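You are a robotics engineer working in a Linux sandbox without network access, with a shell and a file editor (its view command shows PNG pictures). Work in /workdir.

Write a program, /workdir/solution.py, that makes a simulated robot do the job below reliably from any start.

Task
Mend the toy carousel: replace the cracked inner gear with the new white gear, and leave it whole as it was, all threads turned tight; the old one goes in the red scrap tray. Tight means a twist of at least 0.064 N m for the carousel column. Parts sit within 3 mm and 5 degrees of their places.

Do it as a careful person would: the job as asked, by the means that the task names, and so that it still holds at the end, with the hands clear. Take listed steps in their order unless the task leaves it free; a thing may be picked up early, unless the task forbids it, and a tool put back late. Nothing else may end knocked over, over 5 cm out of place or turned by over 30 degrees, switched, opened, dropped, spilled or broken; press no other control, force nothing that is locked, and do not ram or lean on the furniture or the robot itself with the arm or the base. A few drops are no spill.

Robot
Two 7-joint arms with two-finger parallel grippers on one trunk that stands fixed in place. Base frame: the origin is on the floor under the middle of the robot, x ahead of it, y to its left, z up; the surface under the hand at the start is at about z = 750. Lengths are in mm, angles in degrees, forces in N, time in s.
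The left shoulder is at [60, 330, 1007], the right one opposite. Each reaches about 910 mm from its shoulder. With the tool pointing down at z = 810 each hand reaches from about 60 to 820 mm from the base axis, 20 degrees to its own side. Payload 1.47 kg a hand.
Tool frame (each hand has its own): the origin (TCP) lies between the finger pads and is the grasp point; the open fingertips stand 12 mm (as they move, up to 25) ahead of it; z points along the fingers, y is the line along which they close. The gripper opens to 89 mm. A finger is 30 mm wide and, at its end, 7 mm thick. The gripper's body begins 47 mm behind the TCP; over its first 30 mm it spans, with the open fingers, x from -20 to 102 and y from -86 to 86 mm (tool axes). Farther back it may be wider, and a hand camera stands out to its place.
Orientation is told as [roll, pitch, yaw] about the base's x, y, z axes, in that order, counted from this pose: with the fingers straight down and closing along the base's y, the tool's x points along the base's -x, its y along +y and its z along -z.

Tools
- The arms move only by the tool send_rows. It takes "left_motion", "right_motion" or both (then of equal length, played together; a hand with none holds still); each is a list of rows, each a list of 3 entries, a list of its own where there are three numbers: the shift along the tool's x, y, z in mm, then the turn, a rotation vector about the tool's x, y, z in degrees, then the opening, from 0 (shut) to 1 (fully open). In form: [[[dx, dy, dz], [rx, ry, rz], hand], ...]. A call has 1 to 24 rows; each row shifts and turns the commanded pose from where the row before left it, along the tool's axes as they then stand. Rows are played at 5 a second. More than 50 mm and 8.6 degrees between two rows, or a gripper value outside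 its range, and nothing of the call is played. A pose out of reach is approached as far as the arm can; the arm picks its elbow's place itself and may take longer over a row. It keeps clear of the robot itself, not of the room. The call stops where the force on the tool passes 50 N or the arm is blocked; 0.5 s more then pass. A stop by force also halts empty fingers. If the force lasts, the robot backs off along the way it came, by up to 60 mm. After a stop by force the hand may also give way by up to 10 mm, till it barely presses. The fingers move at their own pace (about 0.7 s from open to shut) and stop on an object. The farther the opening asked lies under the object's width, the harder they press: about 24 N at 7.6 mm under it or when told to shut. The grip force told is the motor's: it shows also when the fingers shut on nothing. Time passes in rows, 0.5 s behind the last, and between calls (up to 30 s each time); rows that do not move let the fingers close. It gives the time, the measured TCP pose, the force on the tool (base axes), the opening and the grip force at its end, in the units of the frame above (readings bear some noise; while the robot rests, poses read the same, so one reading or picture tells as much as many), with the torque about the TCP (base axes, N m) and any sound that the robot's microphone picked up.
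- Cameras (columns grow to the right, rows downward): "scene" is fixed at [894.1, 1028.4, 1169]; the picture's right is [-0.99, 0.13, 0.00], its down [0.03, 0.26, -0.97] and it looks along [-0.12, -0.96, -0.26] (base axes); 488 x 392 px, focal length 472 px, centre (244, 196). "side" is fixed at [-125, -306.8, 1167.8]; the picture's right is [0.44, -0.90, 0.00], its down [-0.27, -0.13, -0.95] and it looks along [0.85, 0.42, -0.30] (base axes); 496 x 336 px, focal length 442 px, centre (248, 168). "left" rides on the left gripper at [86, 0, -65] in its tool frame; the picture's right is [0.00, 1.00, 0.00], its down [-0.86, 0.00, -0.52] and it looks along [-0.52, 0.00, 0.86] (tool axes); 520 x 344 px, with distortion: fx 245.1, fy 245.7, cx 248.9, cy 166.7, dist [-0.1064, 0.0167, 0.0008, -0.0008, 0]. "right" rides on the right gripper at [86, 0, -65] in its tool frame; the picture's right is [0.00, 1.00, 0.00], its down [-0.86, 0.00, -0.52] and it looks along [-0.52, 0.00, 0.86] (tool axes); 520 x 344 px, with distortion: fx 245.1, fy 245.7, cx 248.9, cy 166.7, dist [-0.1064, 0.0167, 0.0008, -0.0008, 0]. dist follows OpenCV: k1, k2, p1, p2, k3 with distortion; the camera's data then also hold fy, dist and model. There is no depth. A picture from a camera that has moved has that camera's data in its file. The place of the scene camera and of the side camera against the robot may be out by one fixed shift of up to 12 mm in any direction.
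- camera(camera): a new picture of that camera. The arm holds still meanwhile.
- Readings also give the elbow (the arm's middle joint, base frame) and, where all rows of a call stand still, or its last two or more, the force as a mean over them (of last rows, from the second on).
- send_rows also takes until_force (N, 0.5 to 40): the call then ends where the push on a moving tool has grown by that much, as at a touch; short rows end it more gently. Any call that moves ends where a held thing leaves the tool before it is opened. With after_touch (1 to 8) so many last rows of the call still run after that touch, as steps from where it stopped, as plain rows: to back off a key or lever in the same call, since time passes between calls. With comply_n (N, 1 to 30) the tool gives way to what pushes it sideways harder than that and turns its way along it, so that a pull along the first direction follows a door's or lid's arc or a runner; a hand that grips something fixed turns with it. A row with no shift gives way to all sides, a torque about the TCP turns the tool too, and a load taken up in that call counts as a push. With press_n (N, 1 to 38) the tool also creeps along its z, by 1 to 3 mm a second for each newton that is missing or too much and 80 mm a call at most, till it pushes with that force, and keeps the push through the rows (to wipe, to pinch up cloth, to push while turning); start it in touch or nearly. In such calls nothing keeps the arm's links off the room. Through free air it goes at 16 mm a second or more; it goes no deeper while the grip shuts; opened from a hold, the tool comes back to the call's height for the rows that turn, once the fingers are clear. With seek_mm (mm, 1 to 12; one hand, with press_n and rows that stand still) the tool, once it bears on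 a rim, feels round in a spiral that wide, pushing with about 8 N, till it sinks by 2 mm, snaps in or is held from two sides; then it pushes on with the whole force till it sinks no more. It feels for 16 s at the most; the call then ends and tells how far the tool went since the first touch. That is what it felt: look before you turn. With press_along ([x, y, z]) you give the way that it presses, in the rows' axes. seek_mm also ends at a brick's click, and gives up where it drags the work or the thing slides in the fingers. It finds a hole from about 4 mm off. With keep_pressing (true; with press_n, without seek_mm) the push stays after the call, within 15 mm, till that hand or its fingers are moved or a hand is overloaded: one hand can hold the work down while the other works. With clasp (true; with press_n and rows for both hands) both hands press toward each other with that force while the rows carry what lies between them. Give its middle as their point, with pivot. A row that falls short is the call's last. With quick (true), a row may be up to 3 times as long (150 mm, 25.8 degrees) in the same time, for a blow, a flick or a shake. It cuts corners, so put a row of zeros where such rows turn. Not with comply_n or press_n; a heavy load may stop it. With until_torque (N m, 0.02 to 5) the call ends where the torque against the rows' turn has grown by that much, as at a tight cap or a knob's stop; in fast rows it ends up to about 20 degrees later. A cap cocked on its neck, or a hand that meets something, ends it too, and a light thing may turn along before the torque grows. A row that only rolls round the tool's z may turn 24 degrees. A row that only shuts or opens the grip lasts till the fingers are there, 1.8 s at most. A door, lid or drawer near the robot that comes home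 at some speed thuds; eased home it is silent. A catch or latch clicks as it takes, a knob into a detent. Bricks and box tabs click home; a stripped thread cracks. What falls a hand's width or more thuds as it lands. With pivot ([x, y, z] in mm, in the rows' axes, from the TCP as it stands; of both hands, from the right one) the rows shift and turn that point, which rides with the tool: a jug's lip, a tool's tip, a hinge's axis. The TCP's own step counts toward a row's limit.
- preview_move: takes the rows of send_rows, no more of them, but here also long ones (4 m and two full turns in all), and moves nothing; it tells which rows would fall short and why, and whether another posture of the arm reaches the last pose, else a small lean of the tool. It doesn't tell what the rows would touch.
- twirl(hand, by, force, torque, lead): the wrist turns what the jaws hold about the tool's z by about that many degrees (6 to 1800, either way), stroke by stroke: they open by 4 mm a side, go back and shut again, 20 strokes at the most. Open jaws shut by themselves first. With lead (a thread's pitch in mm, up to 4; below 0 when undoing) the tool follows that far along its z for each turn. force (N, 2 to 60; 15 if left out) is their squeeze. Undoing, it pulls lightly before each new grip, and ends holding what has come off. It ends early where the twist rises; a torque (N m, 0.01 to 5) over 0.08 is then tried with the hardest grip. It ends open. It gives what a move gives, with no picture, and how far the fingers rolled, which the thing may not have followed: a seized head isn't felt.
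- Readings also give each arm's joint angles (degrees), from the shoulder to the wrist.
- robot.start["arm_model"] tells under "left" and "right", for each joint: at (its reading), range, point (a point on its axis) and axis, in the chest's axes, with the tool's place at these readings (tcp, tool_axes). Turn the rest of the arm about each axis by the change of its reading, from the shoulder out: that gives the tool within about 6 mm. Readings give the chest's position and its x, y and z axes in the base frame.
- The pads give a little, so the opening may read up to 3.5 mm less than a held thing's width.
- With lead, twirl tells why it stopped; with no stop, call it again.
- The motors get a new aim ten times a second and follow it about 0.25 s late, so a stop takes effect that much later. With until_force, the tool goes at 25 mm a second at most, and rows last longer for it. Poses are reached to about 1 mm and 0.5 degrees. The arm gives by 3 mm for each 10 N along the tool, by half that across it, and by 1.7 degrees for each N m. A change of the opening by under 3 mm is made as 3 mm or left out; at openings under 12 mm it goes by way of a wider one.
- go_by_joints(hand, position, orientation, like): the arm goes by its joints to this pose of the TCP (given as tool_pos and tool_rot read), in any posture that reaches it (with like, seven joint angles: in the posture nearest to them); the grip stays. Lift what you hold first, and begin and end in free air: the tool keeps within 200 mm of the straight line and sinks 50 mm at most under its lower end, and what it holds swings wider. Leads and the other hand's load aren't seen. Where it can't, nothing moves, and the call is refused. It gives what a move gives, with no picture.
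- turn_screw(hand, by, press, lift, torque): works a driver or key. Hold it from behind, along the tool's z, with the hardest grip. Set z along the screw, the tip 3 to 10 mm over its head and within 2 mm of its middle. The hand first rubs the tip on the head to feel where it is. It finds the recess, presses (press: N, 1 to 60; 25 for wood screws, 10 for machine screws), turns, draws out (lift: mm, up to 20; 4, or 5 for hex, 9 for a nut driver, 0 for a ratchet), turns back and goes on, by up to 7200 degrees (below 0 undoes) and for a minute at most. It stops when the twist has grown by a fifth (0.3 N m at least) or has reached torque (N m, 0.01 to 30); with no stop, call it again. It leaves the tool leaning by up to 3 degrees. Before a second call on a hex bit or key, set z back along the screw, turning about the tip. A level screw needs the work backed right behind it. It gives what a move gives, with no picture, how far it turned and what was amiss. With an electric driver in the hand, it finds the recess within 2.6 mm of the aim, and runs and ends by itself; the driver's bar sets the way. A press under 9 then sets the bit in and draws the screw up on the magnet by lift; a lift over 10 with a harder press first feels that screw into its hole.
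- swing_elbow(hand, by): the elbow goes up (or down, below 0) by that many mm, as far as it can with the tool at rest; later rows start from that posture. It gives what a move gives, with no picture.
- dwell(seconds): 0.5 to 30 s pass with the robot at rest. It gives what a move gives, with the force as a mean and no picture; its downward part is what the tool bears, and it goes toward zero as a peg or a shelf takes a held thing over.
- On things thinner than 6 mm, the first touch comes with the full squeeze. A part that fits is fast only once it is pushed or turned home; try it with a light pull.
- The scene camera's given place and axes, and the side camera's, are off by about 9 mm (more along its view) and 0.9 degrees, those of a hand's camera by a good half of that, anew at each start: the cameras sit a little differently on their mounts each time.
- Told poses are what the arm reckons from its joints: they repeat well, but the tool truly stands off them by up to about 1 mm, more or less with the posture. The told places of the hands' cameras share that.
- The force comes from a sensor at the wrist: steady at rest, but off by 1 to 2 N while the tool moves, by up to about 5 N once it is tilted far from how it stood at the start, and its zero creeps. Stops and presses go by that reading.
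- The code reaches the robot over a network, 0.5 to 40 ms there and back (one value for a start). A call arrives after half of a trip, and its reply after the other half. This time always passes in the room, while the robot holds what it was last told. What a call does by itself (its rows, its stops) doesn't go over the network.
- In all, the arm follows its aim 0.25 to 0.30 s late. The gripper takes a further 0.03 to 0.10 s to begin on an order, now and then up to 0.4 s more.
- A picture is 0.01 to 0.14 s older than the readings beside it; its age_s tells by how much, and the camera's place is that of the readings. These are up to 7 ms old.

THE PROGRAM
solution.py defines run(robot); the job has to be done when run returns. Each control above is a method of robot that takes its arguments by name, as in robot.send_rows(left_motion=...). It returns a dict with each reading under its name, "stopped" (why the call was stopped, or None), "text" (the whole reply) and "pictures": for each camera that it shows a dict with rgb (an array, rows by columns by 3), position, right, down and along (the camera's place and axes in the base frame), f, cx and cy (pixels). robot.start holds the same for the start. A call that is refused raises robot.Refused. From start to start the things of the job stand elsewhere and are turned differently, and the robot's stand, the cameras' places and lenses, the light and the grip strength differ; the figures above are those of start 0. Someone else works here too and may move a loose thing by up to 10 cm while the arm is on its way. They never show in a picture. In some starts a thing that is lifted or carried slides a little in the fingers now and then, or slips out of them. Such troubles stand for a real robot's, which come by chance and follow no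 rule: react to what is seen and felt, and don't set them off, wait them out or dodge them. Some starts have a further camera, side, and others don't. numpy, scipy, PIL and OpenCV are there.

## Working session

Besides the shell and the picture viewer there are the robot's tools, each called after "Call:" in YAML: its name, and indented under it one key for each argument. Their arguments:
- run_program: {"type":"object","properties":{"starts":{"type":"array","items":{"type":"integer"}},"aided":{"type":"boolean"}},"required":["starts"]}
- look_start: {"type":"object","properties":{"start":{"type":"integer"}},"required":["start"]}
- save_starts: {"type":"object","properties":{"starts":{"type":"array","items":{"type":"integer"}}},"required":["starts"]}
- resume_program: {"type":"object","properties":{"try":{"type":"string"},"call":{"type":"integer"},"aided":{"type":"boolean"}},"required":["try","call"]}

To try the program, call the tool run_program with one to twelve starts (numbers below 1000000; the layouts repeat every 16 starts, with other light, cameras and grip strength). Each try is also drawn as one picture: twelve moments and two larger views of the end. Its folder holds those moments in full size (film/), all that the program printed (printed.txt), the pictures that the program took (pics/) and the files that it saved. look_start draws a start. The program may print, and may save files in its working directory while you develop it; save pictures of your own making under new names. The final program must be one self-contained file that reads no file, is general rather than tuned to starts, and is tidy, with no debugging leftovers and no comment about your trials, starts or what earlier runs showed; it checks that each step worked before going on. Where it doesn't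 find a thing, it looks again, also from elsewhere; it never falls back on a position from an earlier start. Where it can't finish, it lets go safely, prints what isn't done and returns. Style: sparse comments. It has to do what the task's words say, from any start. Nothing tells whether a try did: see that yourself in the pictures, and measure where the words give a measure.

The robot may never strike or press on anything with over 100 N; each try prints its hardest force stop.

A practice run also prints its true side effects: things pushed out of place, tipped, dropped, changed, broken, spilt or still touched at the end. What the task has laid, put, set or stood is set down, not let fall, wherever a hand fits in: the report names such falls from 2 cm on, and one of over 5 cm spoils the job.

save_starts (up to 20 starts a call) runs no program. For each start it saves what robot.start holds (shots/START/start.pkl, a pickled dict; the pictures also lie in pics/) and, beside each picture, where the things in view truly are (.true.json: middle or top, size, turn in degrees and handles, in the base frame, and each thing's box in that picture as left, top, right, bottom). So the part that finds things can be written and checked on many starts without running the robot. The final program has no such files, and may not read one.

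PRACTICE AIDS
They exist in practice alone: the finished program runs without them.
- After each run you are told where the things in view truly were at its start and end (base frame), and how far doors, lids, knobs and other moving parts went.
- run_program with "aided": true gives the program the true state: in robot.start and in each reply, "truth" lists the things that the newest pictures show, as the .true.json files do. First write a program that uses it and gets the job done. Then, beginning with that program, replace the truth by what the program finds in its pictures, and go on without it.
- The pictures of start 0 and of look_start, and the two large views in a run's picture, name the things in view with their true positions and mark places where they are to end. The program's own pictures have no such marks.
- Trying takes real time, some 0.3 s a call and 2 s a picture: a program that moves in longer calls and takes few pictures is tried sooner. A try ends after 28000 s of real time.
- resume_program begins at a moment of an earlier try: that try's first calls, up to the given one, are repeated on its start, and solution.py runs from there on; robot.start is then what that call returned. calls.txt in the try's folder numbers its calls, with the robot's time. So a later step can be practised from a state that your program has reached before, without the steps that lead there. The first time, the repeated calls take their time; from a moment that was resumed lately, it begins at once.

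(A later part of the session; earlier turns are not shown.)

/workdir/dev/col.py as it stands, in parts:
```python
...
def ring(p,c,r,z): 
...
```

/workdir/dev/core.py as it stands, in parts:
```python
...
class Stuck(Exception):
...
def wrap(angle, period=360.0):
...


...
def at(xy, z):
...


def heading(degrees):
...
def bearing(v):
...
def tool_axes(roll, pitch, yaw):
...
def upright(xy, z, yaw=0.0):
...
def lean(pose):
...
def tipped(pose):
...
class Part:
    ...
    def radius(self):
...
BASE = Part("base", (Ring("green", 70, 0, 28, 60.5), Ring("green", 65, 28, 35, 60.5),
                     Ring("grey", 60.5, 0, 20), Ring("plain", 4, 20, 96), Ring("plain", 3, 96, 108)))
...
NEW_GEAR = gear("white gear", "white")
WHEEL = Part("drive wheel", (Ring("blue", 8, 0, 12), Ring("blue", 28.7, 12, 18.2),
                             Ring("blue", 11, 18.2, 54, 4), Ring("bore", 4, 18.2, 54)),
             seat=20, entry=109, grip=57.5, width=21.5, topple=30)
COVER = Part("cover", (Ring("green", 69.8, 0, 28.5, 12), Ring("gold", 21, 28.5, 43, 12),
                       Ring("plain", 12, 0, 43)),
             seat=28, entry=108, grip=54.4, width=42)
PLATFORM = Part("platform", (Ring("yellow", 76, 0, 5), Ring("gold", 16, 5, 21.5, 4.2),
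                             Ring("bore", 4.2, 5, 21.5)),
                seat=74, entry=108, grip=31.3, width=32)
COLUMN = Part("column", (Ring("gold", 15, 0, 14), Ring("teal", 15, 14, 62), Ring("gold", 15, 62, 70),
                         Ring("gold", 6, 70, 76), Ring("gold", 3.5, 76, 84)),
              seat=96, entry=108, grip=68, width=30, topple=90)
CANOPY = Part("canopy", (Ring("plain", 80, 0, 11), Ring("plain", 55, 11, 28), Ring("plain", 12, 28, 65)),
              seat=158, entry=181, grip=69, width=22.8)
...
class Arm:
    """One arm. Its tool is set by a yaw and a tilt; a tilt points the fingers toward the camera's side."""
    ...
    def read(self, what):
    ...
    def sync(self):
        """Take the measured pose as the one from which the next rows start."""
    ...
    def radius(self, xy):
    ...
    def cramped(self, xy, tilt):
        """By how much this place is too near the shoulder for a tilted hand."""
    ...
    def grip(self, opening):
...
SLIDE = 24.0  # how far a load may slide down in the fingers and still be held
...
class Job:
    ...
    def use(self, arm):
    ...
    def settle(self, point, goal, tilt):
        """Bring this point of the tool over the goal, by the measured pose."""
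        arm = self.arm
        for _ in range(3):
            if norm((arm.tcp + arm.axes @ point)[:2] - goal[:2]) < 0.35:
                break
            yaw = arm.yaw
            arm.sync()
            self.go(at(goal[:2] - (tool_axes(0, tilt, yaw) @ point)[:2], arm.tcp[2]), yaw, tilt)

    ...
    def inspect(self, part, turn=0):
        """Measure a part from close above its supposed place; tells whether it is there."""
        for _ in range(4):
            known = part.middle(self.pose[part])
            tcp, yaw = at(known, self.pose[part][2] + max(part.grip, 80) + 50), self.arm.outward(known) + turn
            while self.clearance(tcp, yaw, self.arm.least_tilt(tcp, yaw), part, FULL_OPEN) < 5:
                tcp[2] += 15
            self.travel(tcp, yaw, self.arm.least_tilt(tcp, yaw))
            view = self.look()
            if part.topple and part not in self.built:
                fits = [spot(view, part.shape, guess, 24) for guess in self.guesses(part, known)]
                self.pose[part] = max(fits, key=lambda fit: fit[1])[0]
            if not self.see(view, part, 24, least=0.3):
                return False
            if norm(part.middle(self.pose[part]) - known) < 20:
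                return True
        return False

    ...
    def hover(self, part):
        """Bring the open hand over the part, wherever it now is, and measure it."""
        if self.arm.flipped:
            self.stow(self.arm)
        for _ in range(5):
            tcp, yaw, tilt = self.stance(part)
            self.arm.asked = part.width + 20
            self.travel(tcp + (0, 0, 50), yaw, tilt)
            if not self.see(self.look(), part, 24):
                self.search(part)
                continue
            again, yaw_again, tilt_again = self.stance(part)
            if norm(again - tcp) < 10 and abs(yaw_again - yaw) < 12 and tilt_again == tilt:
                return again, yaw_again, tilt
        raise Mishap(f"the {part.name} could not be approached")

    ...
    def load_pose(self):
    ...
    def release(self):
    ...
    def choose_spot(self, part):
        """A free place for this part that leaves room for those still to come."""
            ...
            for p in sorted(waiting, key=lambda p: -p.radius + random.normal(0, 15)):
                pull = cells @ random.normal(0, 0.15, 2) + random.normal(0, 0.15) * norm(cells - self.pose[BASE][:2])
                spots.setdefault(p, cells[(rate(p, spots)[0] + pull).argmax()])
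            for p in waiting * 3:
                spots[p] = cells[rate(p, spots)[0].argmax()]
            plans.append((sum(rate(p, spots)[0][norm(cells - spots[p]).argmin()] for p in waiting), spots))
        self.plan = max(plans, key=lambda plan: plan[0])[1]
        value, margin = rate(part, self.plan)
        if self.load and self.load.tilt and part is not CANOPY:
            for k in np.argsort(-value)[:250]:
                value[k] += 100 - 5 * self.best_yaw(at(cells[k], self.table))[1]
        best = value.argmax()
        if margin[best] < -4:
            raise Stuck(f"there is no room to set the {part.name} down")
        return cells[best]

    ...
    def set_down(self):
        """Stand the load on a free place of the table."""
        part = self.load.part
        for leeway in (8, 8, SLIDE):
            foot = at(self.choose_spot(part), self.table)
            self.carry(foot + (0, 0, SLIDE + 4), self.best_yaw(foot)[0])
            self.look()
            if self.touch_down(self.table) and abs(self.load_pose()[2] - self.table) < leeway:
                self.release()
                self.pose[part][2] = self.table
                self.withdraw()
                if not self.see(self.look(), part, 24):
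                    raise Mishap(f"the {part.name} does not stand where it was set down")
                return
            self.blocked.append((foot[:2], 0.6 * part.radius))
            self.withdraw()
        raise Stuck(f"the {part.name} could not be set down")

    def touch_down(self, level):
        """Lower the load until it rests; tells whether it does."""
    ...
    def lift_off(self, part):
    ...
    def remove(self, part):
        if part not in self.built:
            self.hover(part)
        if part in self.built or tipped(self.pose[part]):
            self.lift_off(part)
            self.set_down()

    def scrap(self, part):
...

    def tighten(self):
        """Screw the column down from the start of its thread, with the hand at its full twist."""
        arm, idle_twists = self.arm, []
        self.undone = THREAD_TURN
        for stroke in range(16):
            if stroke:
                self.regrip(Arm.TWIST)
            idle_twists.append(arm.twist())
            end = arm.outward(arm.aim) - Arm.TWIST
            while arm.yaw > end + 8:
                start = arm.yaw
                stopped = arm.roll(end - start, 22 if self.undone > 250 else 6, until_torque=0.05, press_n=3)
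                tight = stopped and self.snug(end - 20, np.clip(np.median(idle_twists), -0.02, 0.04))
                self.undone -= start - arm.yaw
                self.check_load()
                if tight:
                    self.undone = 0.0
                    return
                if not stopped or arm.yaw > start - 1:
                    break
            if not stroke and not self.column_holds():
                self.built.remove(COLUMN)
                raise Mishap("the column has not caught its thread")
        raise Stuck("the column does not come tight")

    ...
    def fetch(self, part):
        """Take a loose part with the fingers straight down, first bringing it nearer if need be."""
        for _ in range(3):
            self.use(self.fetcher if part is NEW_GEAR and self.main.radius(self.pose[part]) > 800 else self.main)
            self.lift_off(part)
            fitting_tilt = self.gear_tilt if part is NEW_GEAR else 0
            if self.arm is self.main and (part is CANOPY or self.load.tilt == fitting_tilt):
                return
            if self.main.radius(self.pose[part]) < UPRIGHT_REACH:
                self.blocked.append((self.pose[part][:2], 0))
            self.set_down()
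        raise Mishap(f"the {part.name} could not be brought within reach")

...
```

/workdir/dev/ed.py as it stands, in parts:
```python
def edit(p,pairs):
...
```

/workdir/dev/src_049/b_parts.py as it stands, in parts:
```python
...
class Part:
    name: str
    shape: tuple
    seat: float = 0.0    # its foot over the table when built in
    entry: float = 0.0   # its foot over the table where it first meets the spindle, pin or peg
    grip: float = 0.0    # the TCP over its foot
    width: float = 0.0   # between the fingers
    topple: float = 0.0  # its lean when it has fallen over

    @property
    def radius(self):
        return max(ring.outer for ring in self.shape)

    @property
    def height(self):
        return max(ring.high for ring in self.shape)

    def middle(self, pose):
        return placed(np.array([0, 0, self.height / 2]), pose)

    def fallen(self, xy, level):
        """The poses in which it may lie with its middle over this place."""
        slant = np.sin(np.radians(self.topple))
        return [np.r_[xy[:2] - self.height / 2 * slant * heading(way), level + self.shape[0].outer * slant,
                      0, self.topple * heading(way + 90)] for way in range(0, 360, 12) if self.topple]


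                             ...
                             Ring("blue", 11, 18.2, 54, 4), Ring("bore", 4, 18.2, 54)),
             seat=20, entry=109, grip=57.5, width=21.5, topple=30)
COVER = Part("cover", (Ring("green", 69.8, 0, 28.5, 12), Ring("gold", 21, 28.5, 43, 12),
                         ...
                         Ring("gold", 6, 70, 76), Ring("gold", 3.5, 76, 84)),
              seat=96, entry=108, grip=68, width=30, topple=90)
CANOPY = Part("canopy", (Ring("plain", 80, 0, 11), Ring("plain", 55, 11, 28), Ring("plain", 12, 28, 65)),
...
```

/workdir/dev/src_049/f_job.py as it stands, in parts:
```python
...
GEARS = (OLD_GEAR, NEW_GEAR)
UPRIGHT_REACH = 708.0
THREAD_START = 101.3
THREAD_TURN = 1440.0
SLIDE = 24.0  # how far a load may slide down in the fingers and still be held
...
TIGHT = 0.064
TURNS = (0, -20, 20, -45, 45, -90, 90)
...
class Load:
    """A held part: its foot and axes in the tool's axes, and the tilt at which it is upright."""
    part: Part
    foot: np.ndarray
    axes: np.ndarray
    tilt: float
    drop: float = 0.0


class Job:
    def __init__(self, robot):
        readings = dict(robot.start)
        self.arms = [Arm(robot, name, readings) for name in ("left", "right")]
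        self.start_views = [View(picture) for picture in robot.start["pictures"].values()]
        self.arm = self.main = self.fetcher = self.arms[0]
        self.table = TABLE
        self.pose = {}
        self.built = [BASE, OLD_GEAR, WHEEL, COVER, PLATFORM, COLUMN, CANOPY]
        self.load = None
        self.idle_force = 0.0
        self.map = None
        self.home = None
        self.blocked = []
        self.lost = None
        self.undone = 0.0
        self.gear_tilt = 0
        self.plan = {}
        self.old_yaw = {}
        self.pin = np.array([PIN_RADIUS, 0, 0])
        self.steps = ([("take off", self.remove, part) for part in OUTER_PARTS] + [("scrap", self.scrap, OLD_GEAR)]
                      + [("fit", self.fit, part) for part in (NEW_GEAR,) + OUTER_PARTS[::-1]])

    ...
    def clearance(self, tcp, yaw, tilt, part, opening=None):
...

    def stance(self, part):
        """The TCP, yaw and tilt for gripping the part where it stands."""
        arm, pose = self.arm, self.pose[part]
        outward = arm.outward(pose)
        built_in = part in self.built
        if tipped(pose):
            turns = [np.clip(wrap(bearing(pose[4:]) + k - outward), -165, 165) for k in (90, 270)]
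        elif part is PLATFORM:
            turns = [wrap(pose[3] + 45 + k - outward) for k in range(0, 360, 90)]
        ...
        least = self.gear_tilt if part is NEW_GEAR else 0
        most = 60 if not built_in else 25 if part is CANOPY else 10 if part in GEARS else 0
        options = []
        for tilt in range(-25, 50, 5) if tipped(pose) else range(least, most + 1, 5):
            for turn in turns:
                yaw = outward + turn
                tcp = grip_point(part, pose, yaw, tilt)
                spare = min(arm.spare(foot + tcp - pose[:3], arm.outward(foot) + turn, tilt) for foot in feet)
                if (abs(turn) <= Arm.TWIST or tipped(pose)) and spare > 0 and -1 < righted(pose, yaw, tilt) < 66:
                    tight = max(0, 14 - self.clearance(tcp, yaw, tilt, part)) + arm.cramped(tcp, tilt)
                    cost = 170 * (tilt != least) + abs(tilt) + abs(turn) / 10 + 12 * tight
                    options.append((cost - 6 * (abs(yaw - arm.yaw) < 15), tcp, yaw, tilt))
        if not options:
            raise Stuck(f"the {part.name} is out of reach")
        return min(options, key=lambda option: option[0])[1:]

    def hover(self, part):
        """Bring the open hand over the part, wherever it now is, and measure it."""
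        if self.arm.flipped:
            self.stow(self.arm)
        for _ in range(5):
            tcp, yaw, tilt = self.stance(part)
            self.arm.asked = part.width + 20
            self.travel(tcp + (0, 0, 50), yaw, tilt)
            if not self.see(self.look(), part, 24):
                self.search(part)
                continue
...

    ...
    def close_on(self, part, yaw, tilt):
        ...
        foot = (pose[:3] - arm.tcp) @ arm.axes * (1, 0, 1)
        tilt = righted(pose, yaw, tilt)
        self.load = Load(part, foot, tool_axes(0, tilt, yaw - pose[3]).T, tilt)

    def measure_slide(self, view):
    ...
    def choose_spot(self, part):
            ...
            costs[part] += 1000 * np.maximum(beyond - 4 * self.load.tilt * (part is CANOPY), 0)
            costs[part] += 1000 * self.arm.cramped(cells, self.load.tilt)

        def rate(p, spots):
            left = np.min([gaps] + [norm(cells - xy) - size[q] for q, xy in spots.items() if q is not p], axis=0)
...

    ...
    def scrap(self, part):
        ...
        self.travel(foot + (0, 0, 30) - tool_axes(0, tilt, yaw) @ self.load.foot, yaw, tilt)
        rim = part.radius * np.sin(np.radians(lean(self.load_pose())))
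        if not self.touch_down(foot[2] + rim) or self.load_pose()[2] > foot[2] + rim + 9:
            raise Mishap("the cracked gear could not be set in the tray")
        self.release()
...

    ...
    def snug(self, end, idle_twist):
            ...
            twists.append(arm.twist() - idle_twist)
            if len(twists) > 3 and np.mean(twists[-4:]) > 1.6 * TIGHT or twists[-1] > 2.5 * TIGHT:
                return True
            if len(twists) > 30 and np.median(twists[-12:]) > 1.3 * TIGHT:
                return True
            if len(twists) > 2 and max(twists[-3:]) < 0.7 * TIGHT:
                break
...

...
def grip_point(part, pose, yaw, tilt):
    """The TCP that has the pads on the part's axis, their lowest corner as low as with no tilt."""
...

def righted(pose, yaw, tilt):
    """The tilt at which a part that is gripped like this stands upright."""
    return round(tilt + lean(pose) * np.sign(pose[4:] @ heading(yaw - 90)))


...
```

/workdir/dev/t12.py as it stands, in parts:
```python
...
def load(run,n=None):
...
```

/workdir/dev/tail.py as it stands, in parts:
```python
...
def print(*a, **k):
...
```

```bash
cd /workdir; cat src/c_view.py | sed -n 60,254p; ls runs/049_start146/*.bin runs/049_start145/*.bin runs/049_start143/*.bin | tr '\n' ' '; grep -n "^===" runs/049_start14[356]/log.txt | grep -E "fit (column|drive)"; grep -n -A6 "DROP fit column" runs/049_start145/log.txt | cut -c1-120
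```

```text
        return np.clip(np.stack([u, v], -1) * self.focal + self.centre, -3000, 3000)

    def sample(self, image, pixels):
        flat = pixels.reshape(-1, pixels.shape[-2], 2).astype(np.float32)
        return cv2.remap(image, flat, None, cv2.INTER_LINEAR).reshape(pixels.shape[:-1] + image.shape[2:])

    def hide(self, points):
        """Leave out what lies behind the hull of these points."""
        hull = cv2.convexHull(np.round(self.project(points)).astype(np.int32))
        cv2.fillConvexPoly(self.clear, hull, 0)
        cv2.polylines(self.clear, [hull], True, 0, 4)

    def hide_fingers(self, tcp, axes, opening):
        # each block has two ends: half its width, its thickness, its place along the tool
        for block in (((12, 9, 25), (12, 9, -15)), ((17, 16, 6), (17, 16, -25)), ((22, 22, -16), (22, 50, -48))):
            for side in (-1, 1):
                corners = [(x, side * (opening / 2 + y), z)
                           for half, thick, z in block for x in (-half, half) for y in (0, thick)]
                self.hide(np.array(corners) @ axes.T + tcp)

    def hide_part(self, part, pose):
        angles = np.arange(0, 360, 10.0)
        for ring in part.shape:
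            rims = np.vstack([circle(ring.outer + 1, z, angles) for z in (ring.low, ring.high)])
            self.hide(placed(rims + (ring.x, ring.y, 0), pose))


# middle hue, half width, soft margin, least saturation
HUES = {"red": (357, 9, 6, 0.4), "gold": (44, 14, 15, 0.35), "tan": (46, 12, 10, 0.3), "yellow": (52, 9, 4, 0.25),
        "green": (132, 45, 27, 0.16), "blue": (215, 14, 10, 0.35), "pure teal": (148, 48, 10, 0.18)}
WARM = ("gold", "yellow", "")
KIN = {"yellow": "gold"}


def outline_in(view, shape, pose):
    eye = (view.eye - pose[:3]) @ pose_axes(pose)
    return canopy_outline(eye) if shape is CANOPY.shape else outline_of(shape, eye)


def paint_lead(view, outline, pixels):
    """How much more these pixels (..., point, 2) look like each point's paint ahead than the one behind."""
    lead = np.zeros(pixels.shape[:-1], np.float32)
    for name in set(outline.ahead) | set(outline.behind):
        sign = (outline.ahead == name).astype(np.float32) - (outline.behind == name)
        if name:
            lead[..., sign != 0] += sign[sign != 0] * view.sample(view.paint(name), pixels[..., sign != 0, :])
    return lead


def likeness(view, outline, pose, shifts, gap):
    """How well the outline fits the picture's paints and edges at each sideways shift, from 0 to 1."""
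    moves = np.pad(shifts, ((0, 0), (0, 1)))[:, None]
    pixels = [view.project(placed(outline.points + side * gap * outline.across, pose) + moves)
              for side in (3, 1, -1, -3)]
    ahead, behind = pixels[1:3]
    colours = np.stack([view.sample(view.rgb, each) for each in pixels])
    steps = norm(np.diff(colours, axis=0)) / (norm(colours[1:3]).mean(0) + 20)
    edge = np.clip((steps[1] - (steps[0] + steps[2]) / 2) / 0.08, -1, 1)
    for side, names in ((ahead, outline.ahead), (behind, outline.behind)):
        for name in set(names) - {"", "bore", "grey"}:
            edge[:, names == name] *= view.sample(view.paint(KIN.get(name, name)), side[:, names == name])
    contrast = np.clip(paint_lead(view, outline, ahead) - paint_lead(view, outline, behind), -1, 1)
    telling = ~(np.isin(outline.ahead, WARM) & np.isin(outline.behind, WARM))
    match = np.where(telling, (contrast + edge) / 2, edge)
    clear = view.sample(view.clear, ahead) * view.sample(view.clear, behind)
    return (match * clear).sum(1) / np.maximum(clear.sum(1), 0.4 * len(telling) + 1)


def edge_marks(view, outline, pose, span):
    """The picture's edges next to the outline: the points kept, their pixels and their normals."""
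    pixels = view.project(placed(outline.points, pose))
    normal = view.project(placed(outline.points + 0.1 * outline.across, pose)) - pixels
    normal /= norm(normal)[:, None] + 1e-9
    steps = np.arange(-span - 2.5, span + 2.6, 0.5)
    line = pixels + steps[:, None, None] * normal
    profile = sum(view.sample(view.light, line + side * normal[:, ::-1] * (1, -1)) for side in (-1, 0, 1)) / 3
    slope = norm(profile[7:-3] - profile[3:-7]) / (norm(profile).mean(0) + 0.003)
    lead = paint_lead(view, outline, line)
    weight = 0.12 + np.clip(lead[10:] - lead[:-10], -0.1, 1)
    padded = np.pad(slope, ((1, 1), (0, 0)), constant_values=9)
    peak = (slope >= padded[2:]) & (slope >= padded[:-2]) & (slope > 0.12)
    score = peak * np.sqrt(slope) * weight
    best, each = score.argmax(0), np.arange(len(pixels))
    before, top, after = (padded[best + k, each] for k in range(3))
    offset = steps[5:-5][best] + 0.25 * (before - after) / np.minimum(before - 2 * top + after, -1e-6)
    marks = pixels + offset[:, None] * normal
    keep = (score[best, each] > 0.04) & (view.sample(view.clear, marks) > 0.9)
    return outline.points[keep], marks[keep], normal[keep]


def misses(view, marks, pose):
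    points, pixels, normal = marks
    return ((view.project(placed(points, pose)) - pixels) * normal).sum(1)


# The ways in which a pose may differ from the guess, one to a row.
STANDING = np.diag([20, 20, 0.3, 0, 0, 0])[:3]
LOOSE = np.diag([10, 10, 6, 0, 4, 4])[[0, 1, 2, 4, 5]]


def refine(view, shape, guess, slack=STANDING):
    """Fit the shape to the picture's edges; gives the pose and how alike they are then."""
    propped = tipped(guess) and slack is STANDING
    if shape is CANOPY.shape or MOTOR in shape:
        slack = np.vstack([slack, [0, 0, 0, 10, 0, 0]])
    if propped:
        slack = np.vstack([slack, np.array([0, 0, 0, 0, -guess[5], guess[4]]) / 5])
    change, pose = np.zeros(len(slack)), guess
    for span in (5, 3, 2):
        outline = outline_in(view, shape, pose)
        marks = edge_marks(view, outline, pose, span) if len(outline.points) > 8 else ((),)
        if len(marks[0]) < 10:
            return pose, 0.0
        change = least_squares(lambda c: np.r_[soften(misses(view, marks, guess + c @ slack), span / 4), c],
                               change, x_scale=1 / np.maximum(norm(slack), 1), max_nfev=25).x
        pose = guess + change @ slack
    if propped:
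        pose[4:] *= lean(guess) / lean(pose)
    gap = max(1.2, norm(view.eye - pose[:3]) / 130)
    return pose, likeness(view, outline, pose, np.zeros((1, 2)), gap)[0]


def soften(errors, scale):
    return np.sign(errors) * np.sqrt(np.log1p((errors / scale) ** 2))


def matches(view, shape, guess, radius, slack=STANDING):
    """The refined fits within `radius` of the guess with their scores, the best first."""
    candidates = []
    rim = circle(max(30, shape[0].outer), 20, np.arange(0, 360, 30.0))
    for tile in grid(guess, radius + 24, 50):
        pose = np.r_[tile, guess[2:]]
        if view.sample(view.clear, view.project(placed(rim, pose))).any():
            candidates.append(best_shift(view, shape, pose, min(radius, 25)))
    candidates.sort(key=lambda c: -c[1])
    starts = [pose for pose, score in candidates[:5] if score > 0.6 * candidates[0][1] > 0]
    return sorted((refine(view, shape, pose, slack) for pose in starts + [guess]), key=lambda fit: -fit[1])


def spot(view, shape, guess, radius, slack=STANDING):
    return matches(view, shape, guess, radius, slack)[0]


def height_over(view, shape, pose, most):
    """How much higher than this pose the shape stands on the same upright axis, and how well it fits there."""
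    slack = np.diag([0.3, 0.3, 10, 0, 0, 0])[:3]
    fits = [refine(view, shape, pose + (0, 0, up, 0, 0, 0), slack) for up in range(0, int(most) + 4, 4)]
    found, score = max(fits, key=lambda fit: fit[1])
    return found[2] - pose[2], score


def askew_over(view, shape, pose, most):
    """The best fit of a shape that has come to rest at a slant over this pose, and its score."""
    slack = np.diag([3, 3, 10, 0, 6, 6])[[0, 1, 2, 4, 5]]
    fits = [refine(view, shape, pose + (0, 0, up, 0, *12 * heading(way)), slack)
            for up in range(4, min(int(most), 40) + 4, 8) for way in range(0, 360, 60)]
    return max(fits, key=lambda fit: fit[1])


def still_there(view, shape, pose):
    """Whether what little shows of a mostly hidden shape is where it was."""
    outline = outline_in(view, shape, pose)
    outline = outline.only(view.sample(view.clear, view.project(placed(outline.points, pose))) > 0.9)
    if len(outline.points) < 10:
        return False
    shifts = grid(np.zeros(2), 8, 1)
    scores = likeness(view, outline, pose, shifts, 1.5)
    return scores[norm(shifts) < 2.5].max() > max(0.22, 0.85 * scores.max())


def best_shift(view, shape, pose, half):
    shifts = grid(np.zeros(2), half, 2.5 if half > 8 else 1.25)
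    if shape is CANOPY.shape:
        waves = stripe_waves(view, np.pad(shifts, ((0, 0), (0, 1))) + pose[:3])
        best = abs(waves).argmax()
        yaw = pose[3] + wrap(np.degrees(np.angle(waves[best])) / 6 - 15 - pose[3], 60)
        return np.r_[pose[:2] + shifts[best], pose[2], yaw, pose[4:]], abs(waves[best])
    outline = outline_in(view, shape, pose)
    if len(outline.points) < 8:
        return pose, 0.0
    scores = likeness(view, outline.only(slice(None, None, 1 + len(outline.points) // 120)), pose, shifts,
                      2.2 if half > 8 else 1.4)
    return np.r_[pose[:2] + shifts[scores.argmax()], pose[2:]], scores.max()


def stripe_waves(view, feet):
    """The six-fold swing of red around a canopy with its foot at each of these places."""
    angles = np.arange(0, 360, 7.5)
    rings = np.vstack([circle(r, ROOF_RIM + (80 - r) * ROOF_SLOPE, angles) for r in (32, 52, 73)])
    pixels = view.project(feet[:, None] + rings)
    swing = (view.sample(view.paint("red"), pixels) - view.sample(view.paint("white"), pixels))
    swing *= view.sample(view.clear, pixels)
    return swing @ np.tile(np.exp(6j * np.radians(angles)), 3) / len(rings) * np.pi / 2


runs/049_start143/state_137.bin runs/049_start143/state_159.bin runs/049_start143/state_183.bin runs/049_start143/state_205.bin runs/049_start143/state_239.bin runs/049_start143/state_291.bin runs/049_start143/state_32.bin runs/049_start143/state_53.bin runs/049_start145/state_152.bin runs/049_start145/state_177.bin runs/049_start145/state_202.bin runs/049_start145/state_227.bin runs/049_start145/state_260.bin runs/049_start145/state_289.bin runs/049_start145/state_32.bin runs/049_start145/state_321.bin runs/049_start145/state_345.bin runs/049_start145/state_374.bin runs/049_start145/state_56.bin runs/049_start146/state_158.bin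 runs/049_start146/state_183.bin runs/049_start146/state_207.bin runs/049_start146/state_232.bin runs/049_start146/state_265.bin runs/049_start146/state_312.bin runs/049_start146/state_33.bin runs/049_start146/state_375.bin runs/049_start146/state_404.bin runs/049_start146/state_428.bin runs/049_start146/state_56.bin runs/049_start143/log.txt:465:=== fit drive wheel at call 291
runs/049_start145/log.txt:446:=== fit drive wheel at call 289
runs/049_start145/log.txt:580:=== fit column at call 374
runs/049_start146/log.txt:479:=== fit drive wheel at call 312
runs/049_start146/log.txt:776:=== fit column at call 428
603:DROP fit column after 43
604-#389 t480 l2  p[519.1 713.8 911.3] r[-0.1 0.2 -120.2] F[0.2 0.2 0.2] T[-0.040 0.040 0.010] w36.9 f0.0  
605-PRINT the column slipped out of the fingers; trying again
606-> back_off
607-#390 t481 l1  p[519.1 713.8 911.3] r[-0.1 0.2 -120.2] F[0.1 0.1 0.3] T[-0.030 0.020 0.010] w17.7 f0.1  
608-#391 t482 l1  p[519.1 713.8 911.3] r[-0.1 0.2 -120.2] F[0.2 0.3 0.3] T[-0.050 0.030 0.010] w35.6 f0.0  
609-#392 t483 l1  p[519.7 714.0 936.4] r[-0.1 0.2 -120.2] F[0.6 0.1 0.1] T[-0.010 0.090 0.000] w35.6 f0.0  
```

```bash
cd /workdir; cat > /tmp/e1.py <<'EOF'
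from ed import edit
edit('src/b_parts.py', [
("    topple: float = 0.0  # its lean when it has fallen over\n", "    topple: tuple = ()   # the leans at which it can lie when it has fallen over\n"),
('''    def fallen(self, xy, level):
        """The poses in which it may lie with its middle over this place."""
        slant = np.sin(np.radians(self.topple))
        return [np.r_[xy[:2] - self.height / 2 * slant * heading(way), level + self.shape[0].outer * slant,
                      0, self.topple * heading(way + 90)] for way in range(0, 360, 12) if self.topple]
''', '''    def foot_height(self, slant):
        """How high its foot is when it rests at this lean."""
        return max(heading(slant) @ (-z, ring.outer) for ring in self.shape for z in (ring.low, ring.high))

    def fallen(self, xy, level):
        """The poses in which it may lie with its middle over this place."""
        return [np.r_[xy[:2] - self.height / 2 * heading(slant)[1] * heading(way), level + self.foot_height(slant),
                      0, slant * heading(way + 90)] for slant in self.topple for way in range(0, 360, 12)]
'''),
("topple=30)", "topple=(30, 117))"),
("topple=90)", "topple=(90,))"),
])
edit('src/f_job.py', [
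("UPRIGHT_REACH = 708.0\n", "UPRIGHT_REACH = 708.0\nSTEEPEST = 65  # the most tilt that keeps the hand off the table\n"),
('''    """A held part: its foot and axes in the tool's axes, and the tilt at which it is upright."""
''', '''    """A held part: its foot and axes in the tool's axes, the tilt for setting it down and its lean at that tilt."""
'''),
("    tilt: float\n    drop: float = 0.0\n", "    tilt: float\n    slant: float\n    drop: float = 0.0\n"),
('''                if (abs(turn) <= Arm.TWIST or tipped(pose)) and spare > 0 and -1 < righted(pose, yaw, tilt) < 66:
                    tight = max(0, 14 - self.clearance(tcp, yaw, tilt, part)) + arm.cramped(tcp, tilt)
                    cost = 170 * (tilt != least) + abs(tilt) + abs(turn) / 10 + 12 * tight
''', '''                room, righting = self.clearance(tcp, yaw, tilt, part), righted(part, pose, yaw, tilt)
                if spare > 0 and righting and (room > -8 if tipped(pose) and not built_in else abs(turn) <= limit):
                    tight = max(0, 14 - room) + arm.cramped(tcp, tilt)
                    cost = 170 * (tilt != least) + abs(tilt) + abs(turn) / 10 + 12 * tight + 4 * abs(righting[1])
'''),
('''        tilt = righted(pose, yaw, tilt)
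        self.load = Load(part, foot, tool_axes(0, tilt, yaw - pose[3]).T, tilt)
''', '''        tilt, slant = righted(part, pose, yaw, tilt)
        self.load = Load(part, foot, tool_axes(0, tilt + slant, yaw - pose[3]).T, tilt, abs(slant))
'''),
('''        self.load = None
        self.pose[part] = upright(pose, pose[2], pose[3])
        self.arm.grip(part.width + 18)
''', '''        self.pose[part] = pose if self.load.slant else upright(pose, pose[2], pose[3])
        self.load = None
        self.arm.grip(part.width + 18)
'''),
('''def righted(pose, yaw, tilt):
    """The tilt at which a part that is gripped like this stands upright."""
    return round(tilt + lean(pose) * np.sign(pose[4:] @ heading(yaw - 90)))
''', '''def righted(part, pose, yaw, tilt):
    """The tilt that rests a part gripped like this as upright as can be, and the lean that then remains."""
    way = np.sign(pose[4:] @ heading(yaw - 90))
    for slant in (0, *part.topple):
        goal = round(tilt + way * (lean(pose) - slant))
        if 0 <= goal <= STEEPEST and slant < lean(pose) + 3:
            return goal, way * slant
    return None
'''),
])
EOF
PYTHONPATH=dev python /tmp/e1.py; grep -n "righted\|\.topple\|Load(" src/*.py
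```

```text
src/b_parts.py:43:                      0, slant * heading(way + 90)] for slant in self.topple for way in range(0, 360, 12)]
src/f_job.py:316:            if part.topple and part not in self.built:
src/f_job.py:407:                room, righting = self.clearance(tcp, yaw, tilt, part), righted(part, pose, yaw, tilt)
src/f_job.py:473:        tilt, slant = righted(part, pose, yaw, tilt)
src/f_job.py:474:        self.load = Load(part, foot, tool_axes(0, tilt + slant, yaw - pose[3]).T, tilt, abs(slant))
src/f_job.py:902:def righted(part, pose, yaw, tilt):
src/f_job.py:905:    for slant in (0, *part.topple):
```

```bash
cd /workdir; cat > /tmp/e2.py <<'EOF'
from ed import edit
s=open('src/f_job.py').read()
a=s.index('    def stance(self, part):'); b=s.index('    def hover(self, part):')
new='''    def grip_turns(self, part):
        """The twists of the wrist with which the fingers can close on the part."""
        pose = self.pose[part]
        outward = self.arm.outward(pose)
        if tipped(pose):
            return np.clip(wrap(bearing(pose[4:]) + np.array([90, 270]) - outward), -165, 165)
        if part is PLATFORM:
            turns = wrap(pose[3] + np.arange(45, 360, 90) - outward)
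        elif part in GEARS and part in self.built:
            turns = wrap(self.pose[BASE][3] + np.array([0, 180]) - outward)
        else:
            return TURNS
        return turns[abs(turns) <= Arm.TWIST]

    def stance(self, part):
        """The TCP, yaw and tilt for gripping the part where it stands or lies."""
        arm, pose = self.arm, self.pose[part]
        built_in = part in self.built
        feet = [pose[:3] + (0, 0, part.entry - part.seat + 12 if built_in else 30)]
        if part is CANOPY:
            feet.append(at(self.plan[part], self.table + 30) if built_in
                        else at(self.pose[BASE], self.table + part.entry + 10))
        least = self.gear_tilt if part is NEW_GEAR else 0
        most = 60 if not built_in else 25 if part is CANOPY else 10 if part in GEARS else 0
        options = []
        for tilt in range(STEEPEST - 90, 50, 5) if tipped(pose) else range(least, most + 1, 5):
            for turn in self.grip_turns(part):
                yaw = arm.outward(pose) + turn
                tcp = grip_point(part, pose, yaw, tilt)
                spare = min(arm.spare(foot + tcp - pose[:3], arm.outward(foot) + turn, tilt) for foot in feet)
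                room, righting = self.clearance(tcp, yaw, tilt, part), righted(part, pose, yaw, tilt)
                if spare > 0 and righting and (room > -8 or built_in or not tipped(pose)):
                    tight = max(0, 14 - room) + arm.cramped(tcp, tilt)
                    cost = 170 * (tilt != least) + abs(tilt) + abs(turn) / 10 + 12 * tight
                    cost += 360 * abs(righting[1]) / max(lean(pose), 1) - 6 * (abs(yaw - arm.yaw) < 15)
                    options.append((cost, tcp, yaw, tilt))
        if not options:
            raise Stuck(f"the {part.name} is out of the hand's reach")
        return min(options, key=lambda option: option[0])[1:]

'''
open('src/f_job.py','w').write(s[:a]+new+s[b:])
edit('src/f_job.py', [
('''            costs[part] += 1000 * self.arm.cramped(cells, self.load.tilt)
''','''            costs[part] += 1000 * self.arm.cramped(cells, self.load.tilt)
            costs[part] += 1000 * np.maximum(self.arm.radius(cells) - UPRIGHT_REACH + 2 * self.load.slant, 0) * (self.load.slant > 0)
'''),
])
EOF
PYTHONPATH=dev python /tmp/e2.py; grep -n "def choose_spot" -A82 src/f_job.py | sed -n 1,20p; grep -n "class TableMap" -A14 src/d_scene.py
```

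```text
522:    def choose_spot(self, part):
523-        """A free place for this part that leaves room for those still to come."""
524-        waiting = [part] + [p for p in self.built if p in OUTER_PARTS and p is not part and OLD_GEAR in self.built]
525-        if part is not NEW_GEAR and self.main.radius(self.pose[NEW_GEAR]) > 700:
526-            waiting.append(NEW_GEAR)
527-        cells, room, gaps, cost = self.free_cells(part)
528-        size = {p: ELBOW_ROOM.get(p, p.radius) for p in waiting}
529-        beyond = np.maximum(self.main.radius(cells) - UPRIGHT_REACH, 0)
530-        costs = {p: cost + beyond * (0.15 if p is CANOPY else 1000) for p in waiting}
531-        if COLUMN in costs:  # it may topple and roll, and must stay within reach
532-            costs[COLUMN] += 0.25 * np.maximum(self.main.radius(cells) - 600, 0) + 0.3 * np.maximum(80 - room, 0)
533-        if NEW_GEAR in costs:
534-            costs[NEW_GEAR] += np.maximum(self.fetcher.radius(cells) - 760, 0)
535-        if self.load:
536-            costs[part] += 1000 * np.maximum(beyond - 4 * self.load.tilt * (part is CANOPY), 0)
537-            costs[part] += 1000 * self.arm.cramped(cells, self.load.tilt)
538-            costs[part] += 1000 * np.maximum(self.arm.radius(cells) - UPRIGHT_REACH + 2 * self.load.slant, 0) * (self.load.slant > 0)
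539-
540-        def rate(p, spots):
541-            left = np.min([gaps] + [norm(cells - xy) - size[q] for q, xy in spots.items() if q is not p], axis=0)
49:class TableMap:
50-    """What the views show in the plane of the table top."""
51-    STEP = 4.0
52-
53-    def __init__(self, views, centre, half=560):
54-        side = 2 * int(half // self.STEP) + 1
55-        self.cells = grid(centre, half, self.STEP).reshape(side, side, 2)
56-        self.views, self.centre = views, centre
57-
58-    def seen(self, view, image, z):
59-        pixels = view.project(np.pad(self.cells, ((0, 0), (0, 0), (0, 1)), constant_values=z))
60-        return view.sample(image, pixels), view.sample(view.clear, pixels) > 0.9
61-
62-    def bare(self):
63-        """Cells that are smooth wood in some view and nothing else, but for glare, in any; and the cells seen."""
```

```bash
cd /workdir; cat > /tmp/e3.py <<'EOF'
from ed import edit
edit('src/f_job.py', [
('''            costs[part] += 1000 * np.maximum(self.arm.radius(cells) - UPRIGHT_REACH + 2 * self.load.slant, 0) * (self.load.slant > 0)
''',''),
('''        if self.load and self.load.tilt and part is not CANOPY:
            for k in np.argsort(-value)[:250]:
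''','''        if self.load and (self.load.tilt or self.load.slant) and part is not CANOPY:
            for k in np.argsort(-value)[:1200:4]:
'''),
('''        options = []
        for turn in TURNS:
            yaw = self.arm.outward(foot) + turn
            tcp = foot - tool_axes(0, self.load.tilt, yaw) @ self.load.foot
            options.append((yaw, abs(turn) / 10 + max(0, 18 - self.clearance(tcp, yaw, self.load.tilt, self.load.part))
                            + 10 * max(0, -self.arm.spare(tcp + (0, 0, 30), yaw, self.load.tilt))))
''','''        load, options = self.load, []
        tilt = load.tilt if load.slant < 90 else STEEPEST - 90  # what is left lying must be stood up later
        for turn in TURNS:
            yaw = self.arm.outward(foot) + turn
            tcp = foot - tool_axes(0, load.tilt, yaw) @ load.foot
            options.append((yaw, abs(turn) / 10 + max(0, 18 - self.clearance(tcp, yaw, tilt, load.part))
                            + 10 * max(0, -self.arm.spare(tcp + (0, 0, 50), yaw, tilt))))
'''),
('''        """Stand the load on a free place of the table."""
        part = self.load.part
        for leeway in (8, 8, SLIDE):
            foot = at(self.choose_spot(part), self.table)
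''','''        """Rest the load on a free place of the table."""
        part = self.load.part
        level = self.table + part.foot_height(self.load.slant)
        for leeway in (8, 8, SLIDE):
            foot = at(self.choose_spot(part), level)
'''),
('''            if self.touch_down(self.table) and abs(self.load_pose()[2] - self.table) < leeway:
                self.release()
                self.pose[part][2] = self.table
''','''            if self.touch_down(level) and abs(self.load_pose()[2] - level) < leeway:
                self.release()
                self.pose[part][2] = level
'''),
('''        if part in self.built or tipped(self.pose[part]):
            self.lift_off(part)
            self.set_down()
''','''        for _ in range(4):
            if part in self.built or tipped(self.pose[part]):
                self.lift_off(part)
                self.set_down()
'''),
('''        for _ in range(3):
            self.use(self.fetcher if''','''        for _ in range(5):
            self.use(self.fetcher if'''),
('''            if self.arm is self.main and (part is CANOPY or self.load.tilt == fitting_tilt):
''','''            if self.arm is self.main and not self.load.slant and (part is CANOPY or self.load.tilt == fitting_tilt):
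'''),
('''    def tighten(self):''','''    def tighten(self):'''),
])
EOF
PYTHONPATH=dev python /tmp/e3.py; awk 'length>120' src/*.py; python dev/mkdev.py - ; cat > /tmp/t1.py <<'EOF'
import sys; sys.path.insert(0,'dev')
from core import *
a=object.__new__(Arm); a.shoulder=np.array([60,330,1007.])
for tilt in (-25,-10,0):
    for turn in (0,45,90,165):
        print(tilt,turn,max(r for r in range(300,900,5) if a.spare(np.array([60+r,330,830.]),180+turn,tilt)>0), end=' | ')
    print()
for p in (WHEEL,COLUMN,CANOPY,COVER): print(p.name,[round(p.foot_height(s),1) for s in (0,)+p.topple])
EOF
python /tmp/t1.py
```

```text
-25 0 600 | -25 45 630 | -25 90 705 | -25 165 810 | 
-10 0 670 | -10 45 680 | -10 90 710 | -10 165 755 | 
0 0 715 | 0 45 715 | 0 90 715 | 0 165 715 | 
drive wheel [np.float64(0.0), np.float64(4.0), np.float64(34.3)]
column [np.float64(0.0), np.float64(15.0)]
canopy [np.float64(0.0)]
cover [np.float64(0.0)]
```

```bash
cd /workdir; cat > /tmp/e4.py <<'EOF'
from ed import edit
edit('src/f_job.py', [
('''        rim = part.radius * np.sin(np.radians(lean(self.load_pose())))
        if not self.touch_down(foot[2] + rim) or self.load_pose()[2] > foot[2] + rim + 9:
''','''        level = foot[2] + part.foot_height(lean(self.load_pose()))
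        if not self.touch_down(level) or self.load_pose()[2] > level + 9:
'''),
('''            if len(twists) > 3 and np.mean(twists[-4:]) > 1.6 * TIGHT or twists[-1] > 2.5 * TIGHT:
                return True
            if len(twists) > 30 and np.median(twists[-12:]) > 1.3 * TIGHT:
                return True
''','''            if (twists[-1] > 2.5 * TIGHT or len(twists) > 3 and np.mean(twists[-4:]) > 1.6 * TIGHT
                    or len(twists) > 30 and np.median(twists[-12:]) > 1.3 * TIGHT):
                print(f"the column is tight at {np.mean(twists[-3:]):.2f} N m")
                return True
'''),
])
EOF
PYTHONPATH=dev python /tmp/e4.py; awk 'length>120' src/*.py
cat > dev/x_lost.py <<'EOF'
_init3 = Job.__init__
def _init4(self, robot):
    _init3(self, robot)
    for a in self.arms: a.sync()
    self.arm.asked = self.arm.opening
    self.lost = self.steps[0][2]
Job.__init__ = _init4
EOF
python dev/mkdev.py runs/049_start145/state_374.bin dev/x_lost.py; sed -n 610,613p runs/049_start145/log.txt | cut -c1-100
```

```text
#393 t485 l1  p[519.5 714.4 959.9] r[-0.1 0.1 -120.2] F[0.5 0.0 -0.1] T[0.000 0.070 0.010] w35.6 f0.
> recover column
> search column
> inspect column
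```

Call:
resume_program:
  try: "049_start145"
  call: 393
  aided: true

```text
start 145: the program ran to its end; ended at 583 s after 79 calls; force stops 0; side effects: none; picture: runs/051_start145/film.png
truly, at the start (base frame, mm): carousel base middle [479.0, 370.0, 804.0], turned -72.0 degrees; white gear middle [476.0, 582.0, 766.0], turned -85.0 degrees; carousel cover middle [479.0, 370.0, 799.0], turned -72.0 degrees; horse platform middle [479.0, 370.0, 855.0], turned -72.0 degrees; striped canopy middle [479.0, 370.0, 941.0], turned -72.0 degrees; carousel column middle [479.0, 370.0, 888.0], turned -72.0 degrees; scrap tray top [532.0, 147.0, 754.0], turned -79.0 degrees; red scrap tray middle [532.0, 147.0, 759.0], turned -79.0 degrees; blue spares dish middle [476.0, 582.0, 759.0], turned -85.0 degrees
truly, at the end (base frame, mm): carousel base middle [477.0, 372.0, 804.0], turned -69.0 degrees; white gear middle [489.0, 338.0, 782.0], turned -139.0 degrees; carousel cover middle [477.0, 373.0, 799.0], turned -70.0 degrees; horse platform middle [476.0, 373.0, 855.0], turned -70.0 degrees; striped canopy middle [702.0, 194.0, 782.0], turned -90.0 degrees; carousel column middle [585.0, 716.0, 765.0], turned 89.0 degrees; cracked inner gear middle [533.0, 146.0, 766.0], turned -21.0 degrees; scrap tray top [532.0, 147.0, 754.0], turned -79.0 degrees; carousel leaflet middle [720.0, 766.0, 883.0], turned -90.0 degrees; blue spares dish middle [476.0, 582.0, 759.0], turned -85.0 degrees; artificial plant middle [683.0, 484.0, 781.0], turned -129.0 degrees; plush puppy middle [840.0, 481.0, 768.0]; orange t-shirt middle [488.0, 1038.0, 771.0], its own corners (two of the hem, then the upper outer ends) [[427.0, 959.0, 752.0],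 [477.0, 974.0, 772.0], [582.0, 959.0, 753.0], [451.0, 1131.0, 751.0]], the middle of its top edge [575.0, 1009.0, 758.0], 27% lying open; storage tub middle [959.0, 605.0, 802.0], turned -90.0 degrees; tub lid middle [959.0, 605.0, 854.0], turned -90.0 degrees; plush flower middle [692.0, 351.0, 768.0]
truly, parts that move: drive stick turns from 0 (shut) to 25 (open) degrees: -0 at the start, -0 to -0 on the way, -0 at the end; rear wheels turns from 0 (shut) to 360 (open) degrees: 0 at the start, 0 to 0 on the way, 0 at the end; front wheels turns from 0 (shut) to 360 (open) degrees: 0 at the start, 0 to 0 on the way, 0 at the end
the fingers met something on their way to the column; trying again
the fingers met something on their way to the column; trying again
the fingers met something on their way to the column; trying again
the fingers met something on their way to the column; trying again
^^^^^^^^^^^^^^^^^^^^^^^^^^^^
SystemError: dev limit: the fingers met something on their way to the column; trying again
```

```bash
cd /workdir; grep -v "^#.*pic" runs/051_start145/log.txt | grep -v "spot " | cut -c1-170 | sed -n 18,44p; ls runs/051_start145/pics | head -20 | tr '\n' ' '
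```

```text
> fetch column
> grasp column
> hover column
#380 t495 l1  p[703.1 192.5 884.3] r[0.4 -0.1 168.3] F[0.6 0.3 -0.1] T[-0.050 0.090 0.010] w49.9 f0.1  
#381 t498 l13  p[522.7 714.9 883.8] r[0.1 -0.1 174.7] F[0.4 -0.1 0.1] T[-0.010 0.040 0.010] w49.9 f0.0  
#382 t499 l1  p[521.6 714.5 867.9] r[0.0 -0.2 174.8] F[0.5 -0.3 0.8] T[0.020 0.080 0.020] w49.9 f0.1  
#383 t500 l1  p[521.4 714.3 867.4] r[0.0 -0.2 174.8] F[0.7 -0.1 0.0] T[0.010 0.100 0.010] w49.9 f0.2  
  other carousel leaflet
  other artificial plant
  other orange t-shirt
  other plush puppy
   see column False [519.8 714.3 750.3 142.5] moved 0.0 ERR [-65.2 -1.7] true [585.0, 716.0, 765.0] yaw 89.0 tilt 90
> search column
> inspect column
#385 t501 l1  p[521.5 714.7 880.1] r[0.0 -0.2 174.8] F[0.7 0.3 0.2] T[-0.050 0.100 0.000] w88.9 f0.0  
#386 t503 l6  p[520.4 714.9 879.3] r[0.2 -0.2 -139.9] F[0.5 0.1 0.0] T[-0.030 0.080 0.020] w88.9 f0.2  
#387 t504 l1  p[520.6 714.8 880.2] r[0.2 -0.1 -140.1] F[0.7 0.0 0.0] T[0.010 0.100 0.000] w88.9 f0.2  
   see column False [552.7 724.2 765.7 0.0] moved 0.0 ERR [-32.3 8.2] true [585.0, 716.0, 765.0] yaw 89.0 tilt 90
> inspect column
#389 t509 l6  p[520.0 714.2 880.7] r[0.0 -0.1 -100.3] F[0.4 0.0 0.0] T[-0.010 0.060 0.020] w88.9 f0.0  
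#390 t510 l1  p[520.0 714.4 880.7] r[-0.1 -0.1 -100.3] F[0.4 0.0 0.2] T[-0.010 0.060 0.010] w88.9 f0.0  
   see column False [557.8 716.0 765.3 0.0] moved 0.0 ERR [-27.2 -0.0] true [585.0, 716.0, 765.0] yaw 89.0 tilt 90
#392 t516 l7  p[510.6 706.2 1150.3] r[0.1 0.2 -100.3] F[1.0 0.1 -0.1] T[-0.030 0.150 0.000] w88.9 f0.1  
#393 t518 l7  p[489.0 688.1 1149.7] r[-0.1 31.1 -140.1] F[0.5 0.0 -0.3] T[-0.040 0.040 0.050] w88.9 f0.0  
#394 t518 l1  p[488.5 688.6 1150.0] r[-0.1 31.1 -139.9] F[0.4 0.0 0.1] T[-0.050 0.030 0.040] w88.9 f0.0  
> inspect column
#396 t521 l7  p[582.1 716.7 886.4] r[0.2 -0.2 -143.4] F[0.4 0.3 -0.1] T[-0.060 0.060 0.010] w88.9 f0.1  
444_left.json 444_left.png 449_left.json 449_left.png 453_left.json 453_left.png 456_left.json 456_left.png 461_left.json 461_left.png 465_left.json 465_left.png 469_left.json 469_left.png 473_left.json 473_left.png 485_left.json 485_left.png 496_left.json 496_left.png 
```

```bash
cd /workdir; grep -v "^#.*pic" runs/051_start145/log.txt | grep -v "spot " | cut -c1-170 | sed -n 45,68p
```

```text
#397 t522 l1  p[581.7 716.9 882.8] r[0.2 -0.2 -143.4] F[0.4 0.0 0.4] T[-0.010 0.060 0.010] w88.9 f0.1  
#398 t523 l1  p[582.4 716.1 881.1] r[0.2 -0.2 -143.4] F[0.8 -0.1 0.0] T[0.010 0.130 0.010] w88.9 f0.0  
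  other tub lid
  other storage tub
   see column True [543.8 716.8 765.5 0.0] moved 0.0 ERR [-41.2 0.8] true [585.0, 716.0, 765.0] yaw 89.0 tilt 90
#400 t527 l1  p[581.9 715.8 893.8] r[0.2 -0.2 -143.4] F[0.2 0.6 0.0] T[-0.100 0.050 0.010] w88.9 f0.1  
#401 t528 l1  p[585.6 716.3 894.9] r[-0.4 0.3 -143.9] F[0.1 0.4 -0.1] T[-0.070 0.020 0.000] w88.9 f0.0  
#402 t529 l1  p[585.6 716.1 895.0] r[-0.4 0.3 -143.9] F[0.5 0.3 0.1] T[-0.050 0.080 0.000] w88.9 f0.0  
   see column True [543.6 716.5 765.5 0.0] moved 1.3 ERR [-41.4 0.5] true [585.0, 716.0, 765.0] yaw 89.0 tilt 90
#404 t535 l5  p[599.7 715.5 884.8] r[-0.3 0.1 179.3] F[0.1 0.0 0.0] T[-0.020 0.010 0.000] w49.9 f0.0  
#405 t536 l3  p[599.7 714.9 827.9] r[0.0 -0.1 179.4] F[0.6 0.3 0.4] T[-0.040 0.090 0.010] w49.9 f0.1  
#406 t537 l1  p[599.5 715.0 827.5] r[0.0 -0.2 179.4] F[0.8 0.1 0.0] T[-0.020 0.120 0.000] w49.9 f0.1  
   see column True [543.3 716.4 765.2 0.0] moved 0.3 ERR [-41.7 0.4] true [585.0, 716.0, 765.0] yaw 89.0 tilt 90
#408 t538 l1  p[599.5 715.0 827.6] r[0.0 -0.2 179.4] F[1.0 0.1 0.2] T[-0.020 0.160 0.000] w49.9 f0.0  
#409 t540 l11 until_force=4 p[599.8 715.5 816.6] r[0.2 0.3 179.3] F[0.5 0.4 0.2] T[-0.090 0.080 0.000] w49.9 f0.2 STOP TOUCH as was asked; the commanded pose now lies on 
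PRINT the fingers met something on their way to the column; trying again
> back_off
#410 t540 l1  p[599.6 715.9 816.8] r[0.1 0.2 179.4] F[0.2 -0.3 0.3] T[0.030 0.030 0.000] w49.9 f0.0  
#411 t541 l1  p[599.6 715.9 816.8] r[0.1 0.2 179.4] F[0.7 -0.4 0.1] T[0.040 0.110 0.000] w68.1 f0.1  
#412 t542 l1  p[599.8 715.7 842.1] r[0.1 0.3 179.4] F[0.6 0.1 0.2] T[-0.050 0.090 -0.010] w68.1 f0.1  
#413 t543 l1  p[599.2 715.2 867.1] r[0.1 0.2 179.4] F[0.1 0.0 0.2] T[-0.020 0.010 -0.010] w68.1 f0.0  
> fetch column
> grasp column
> hover column
```

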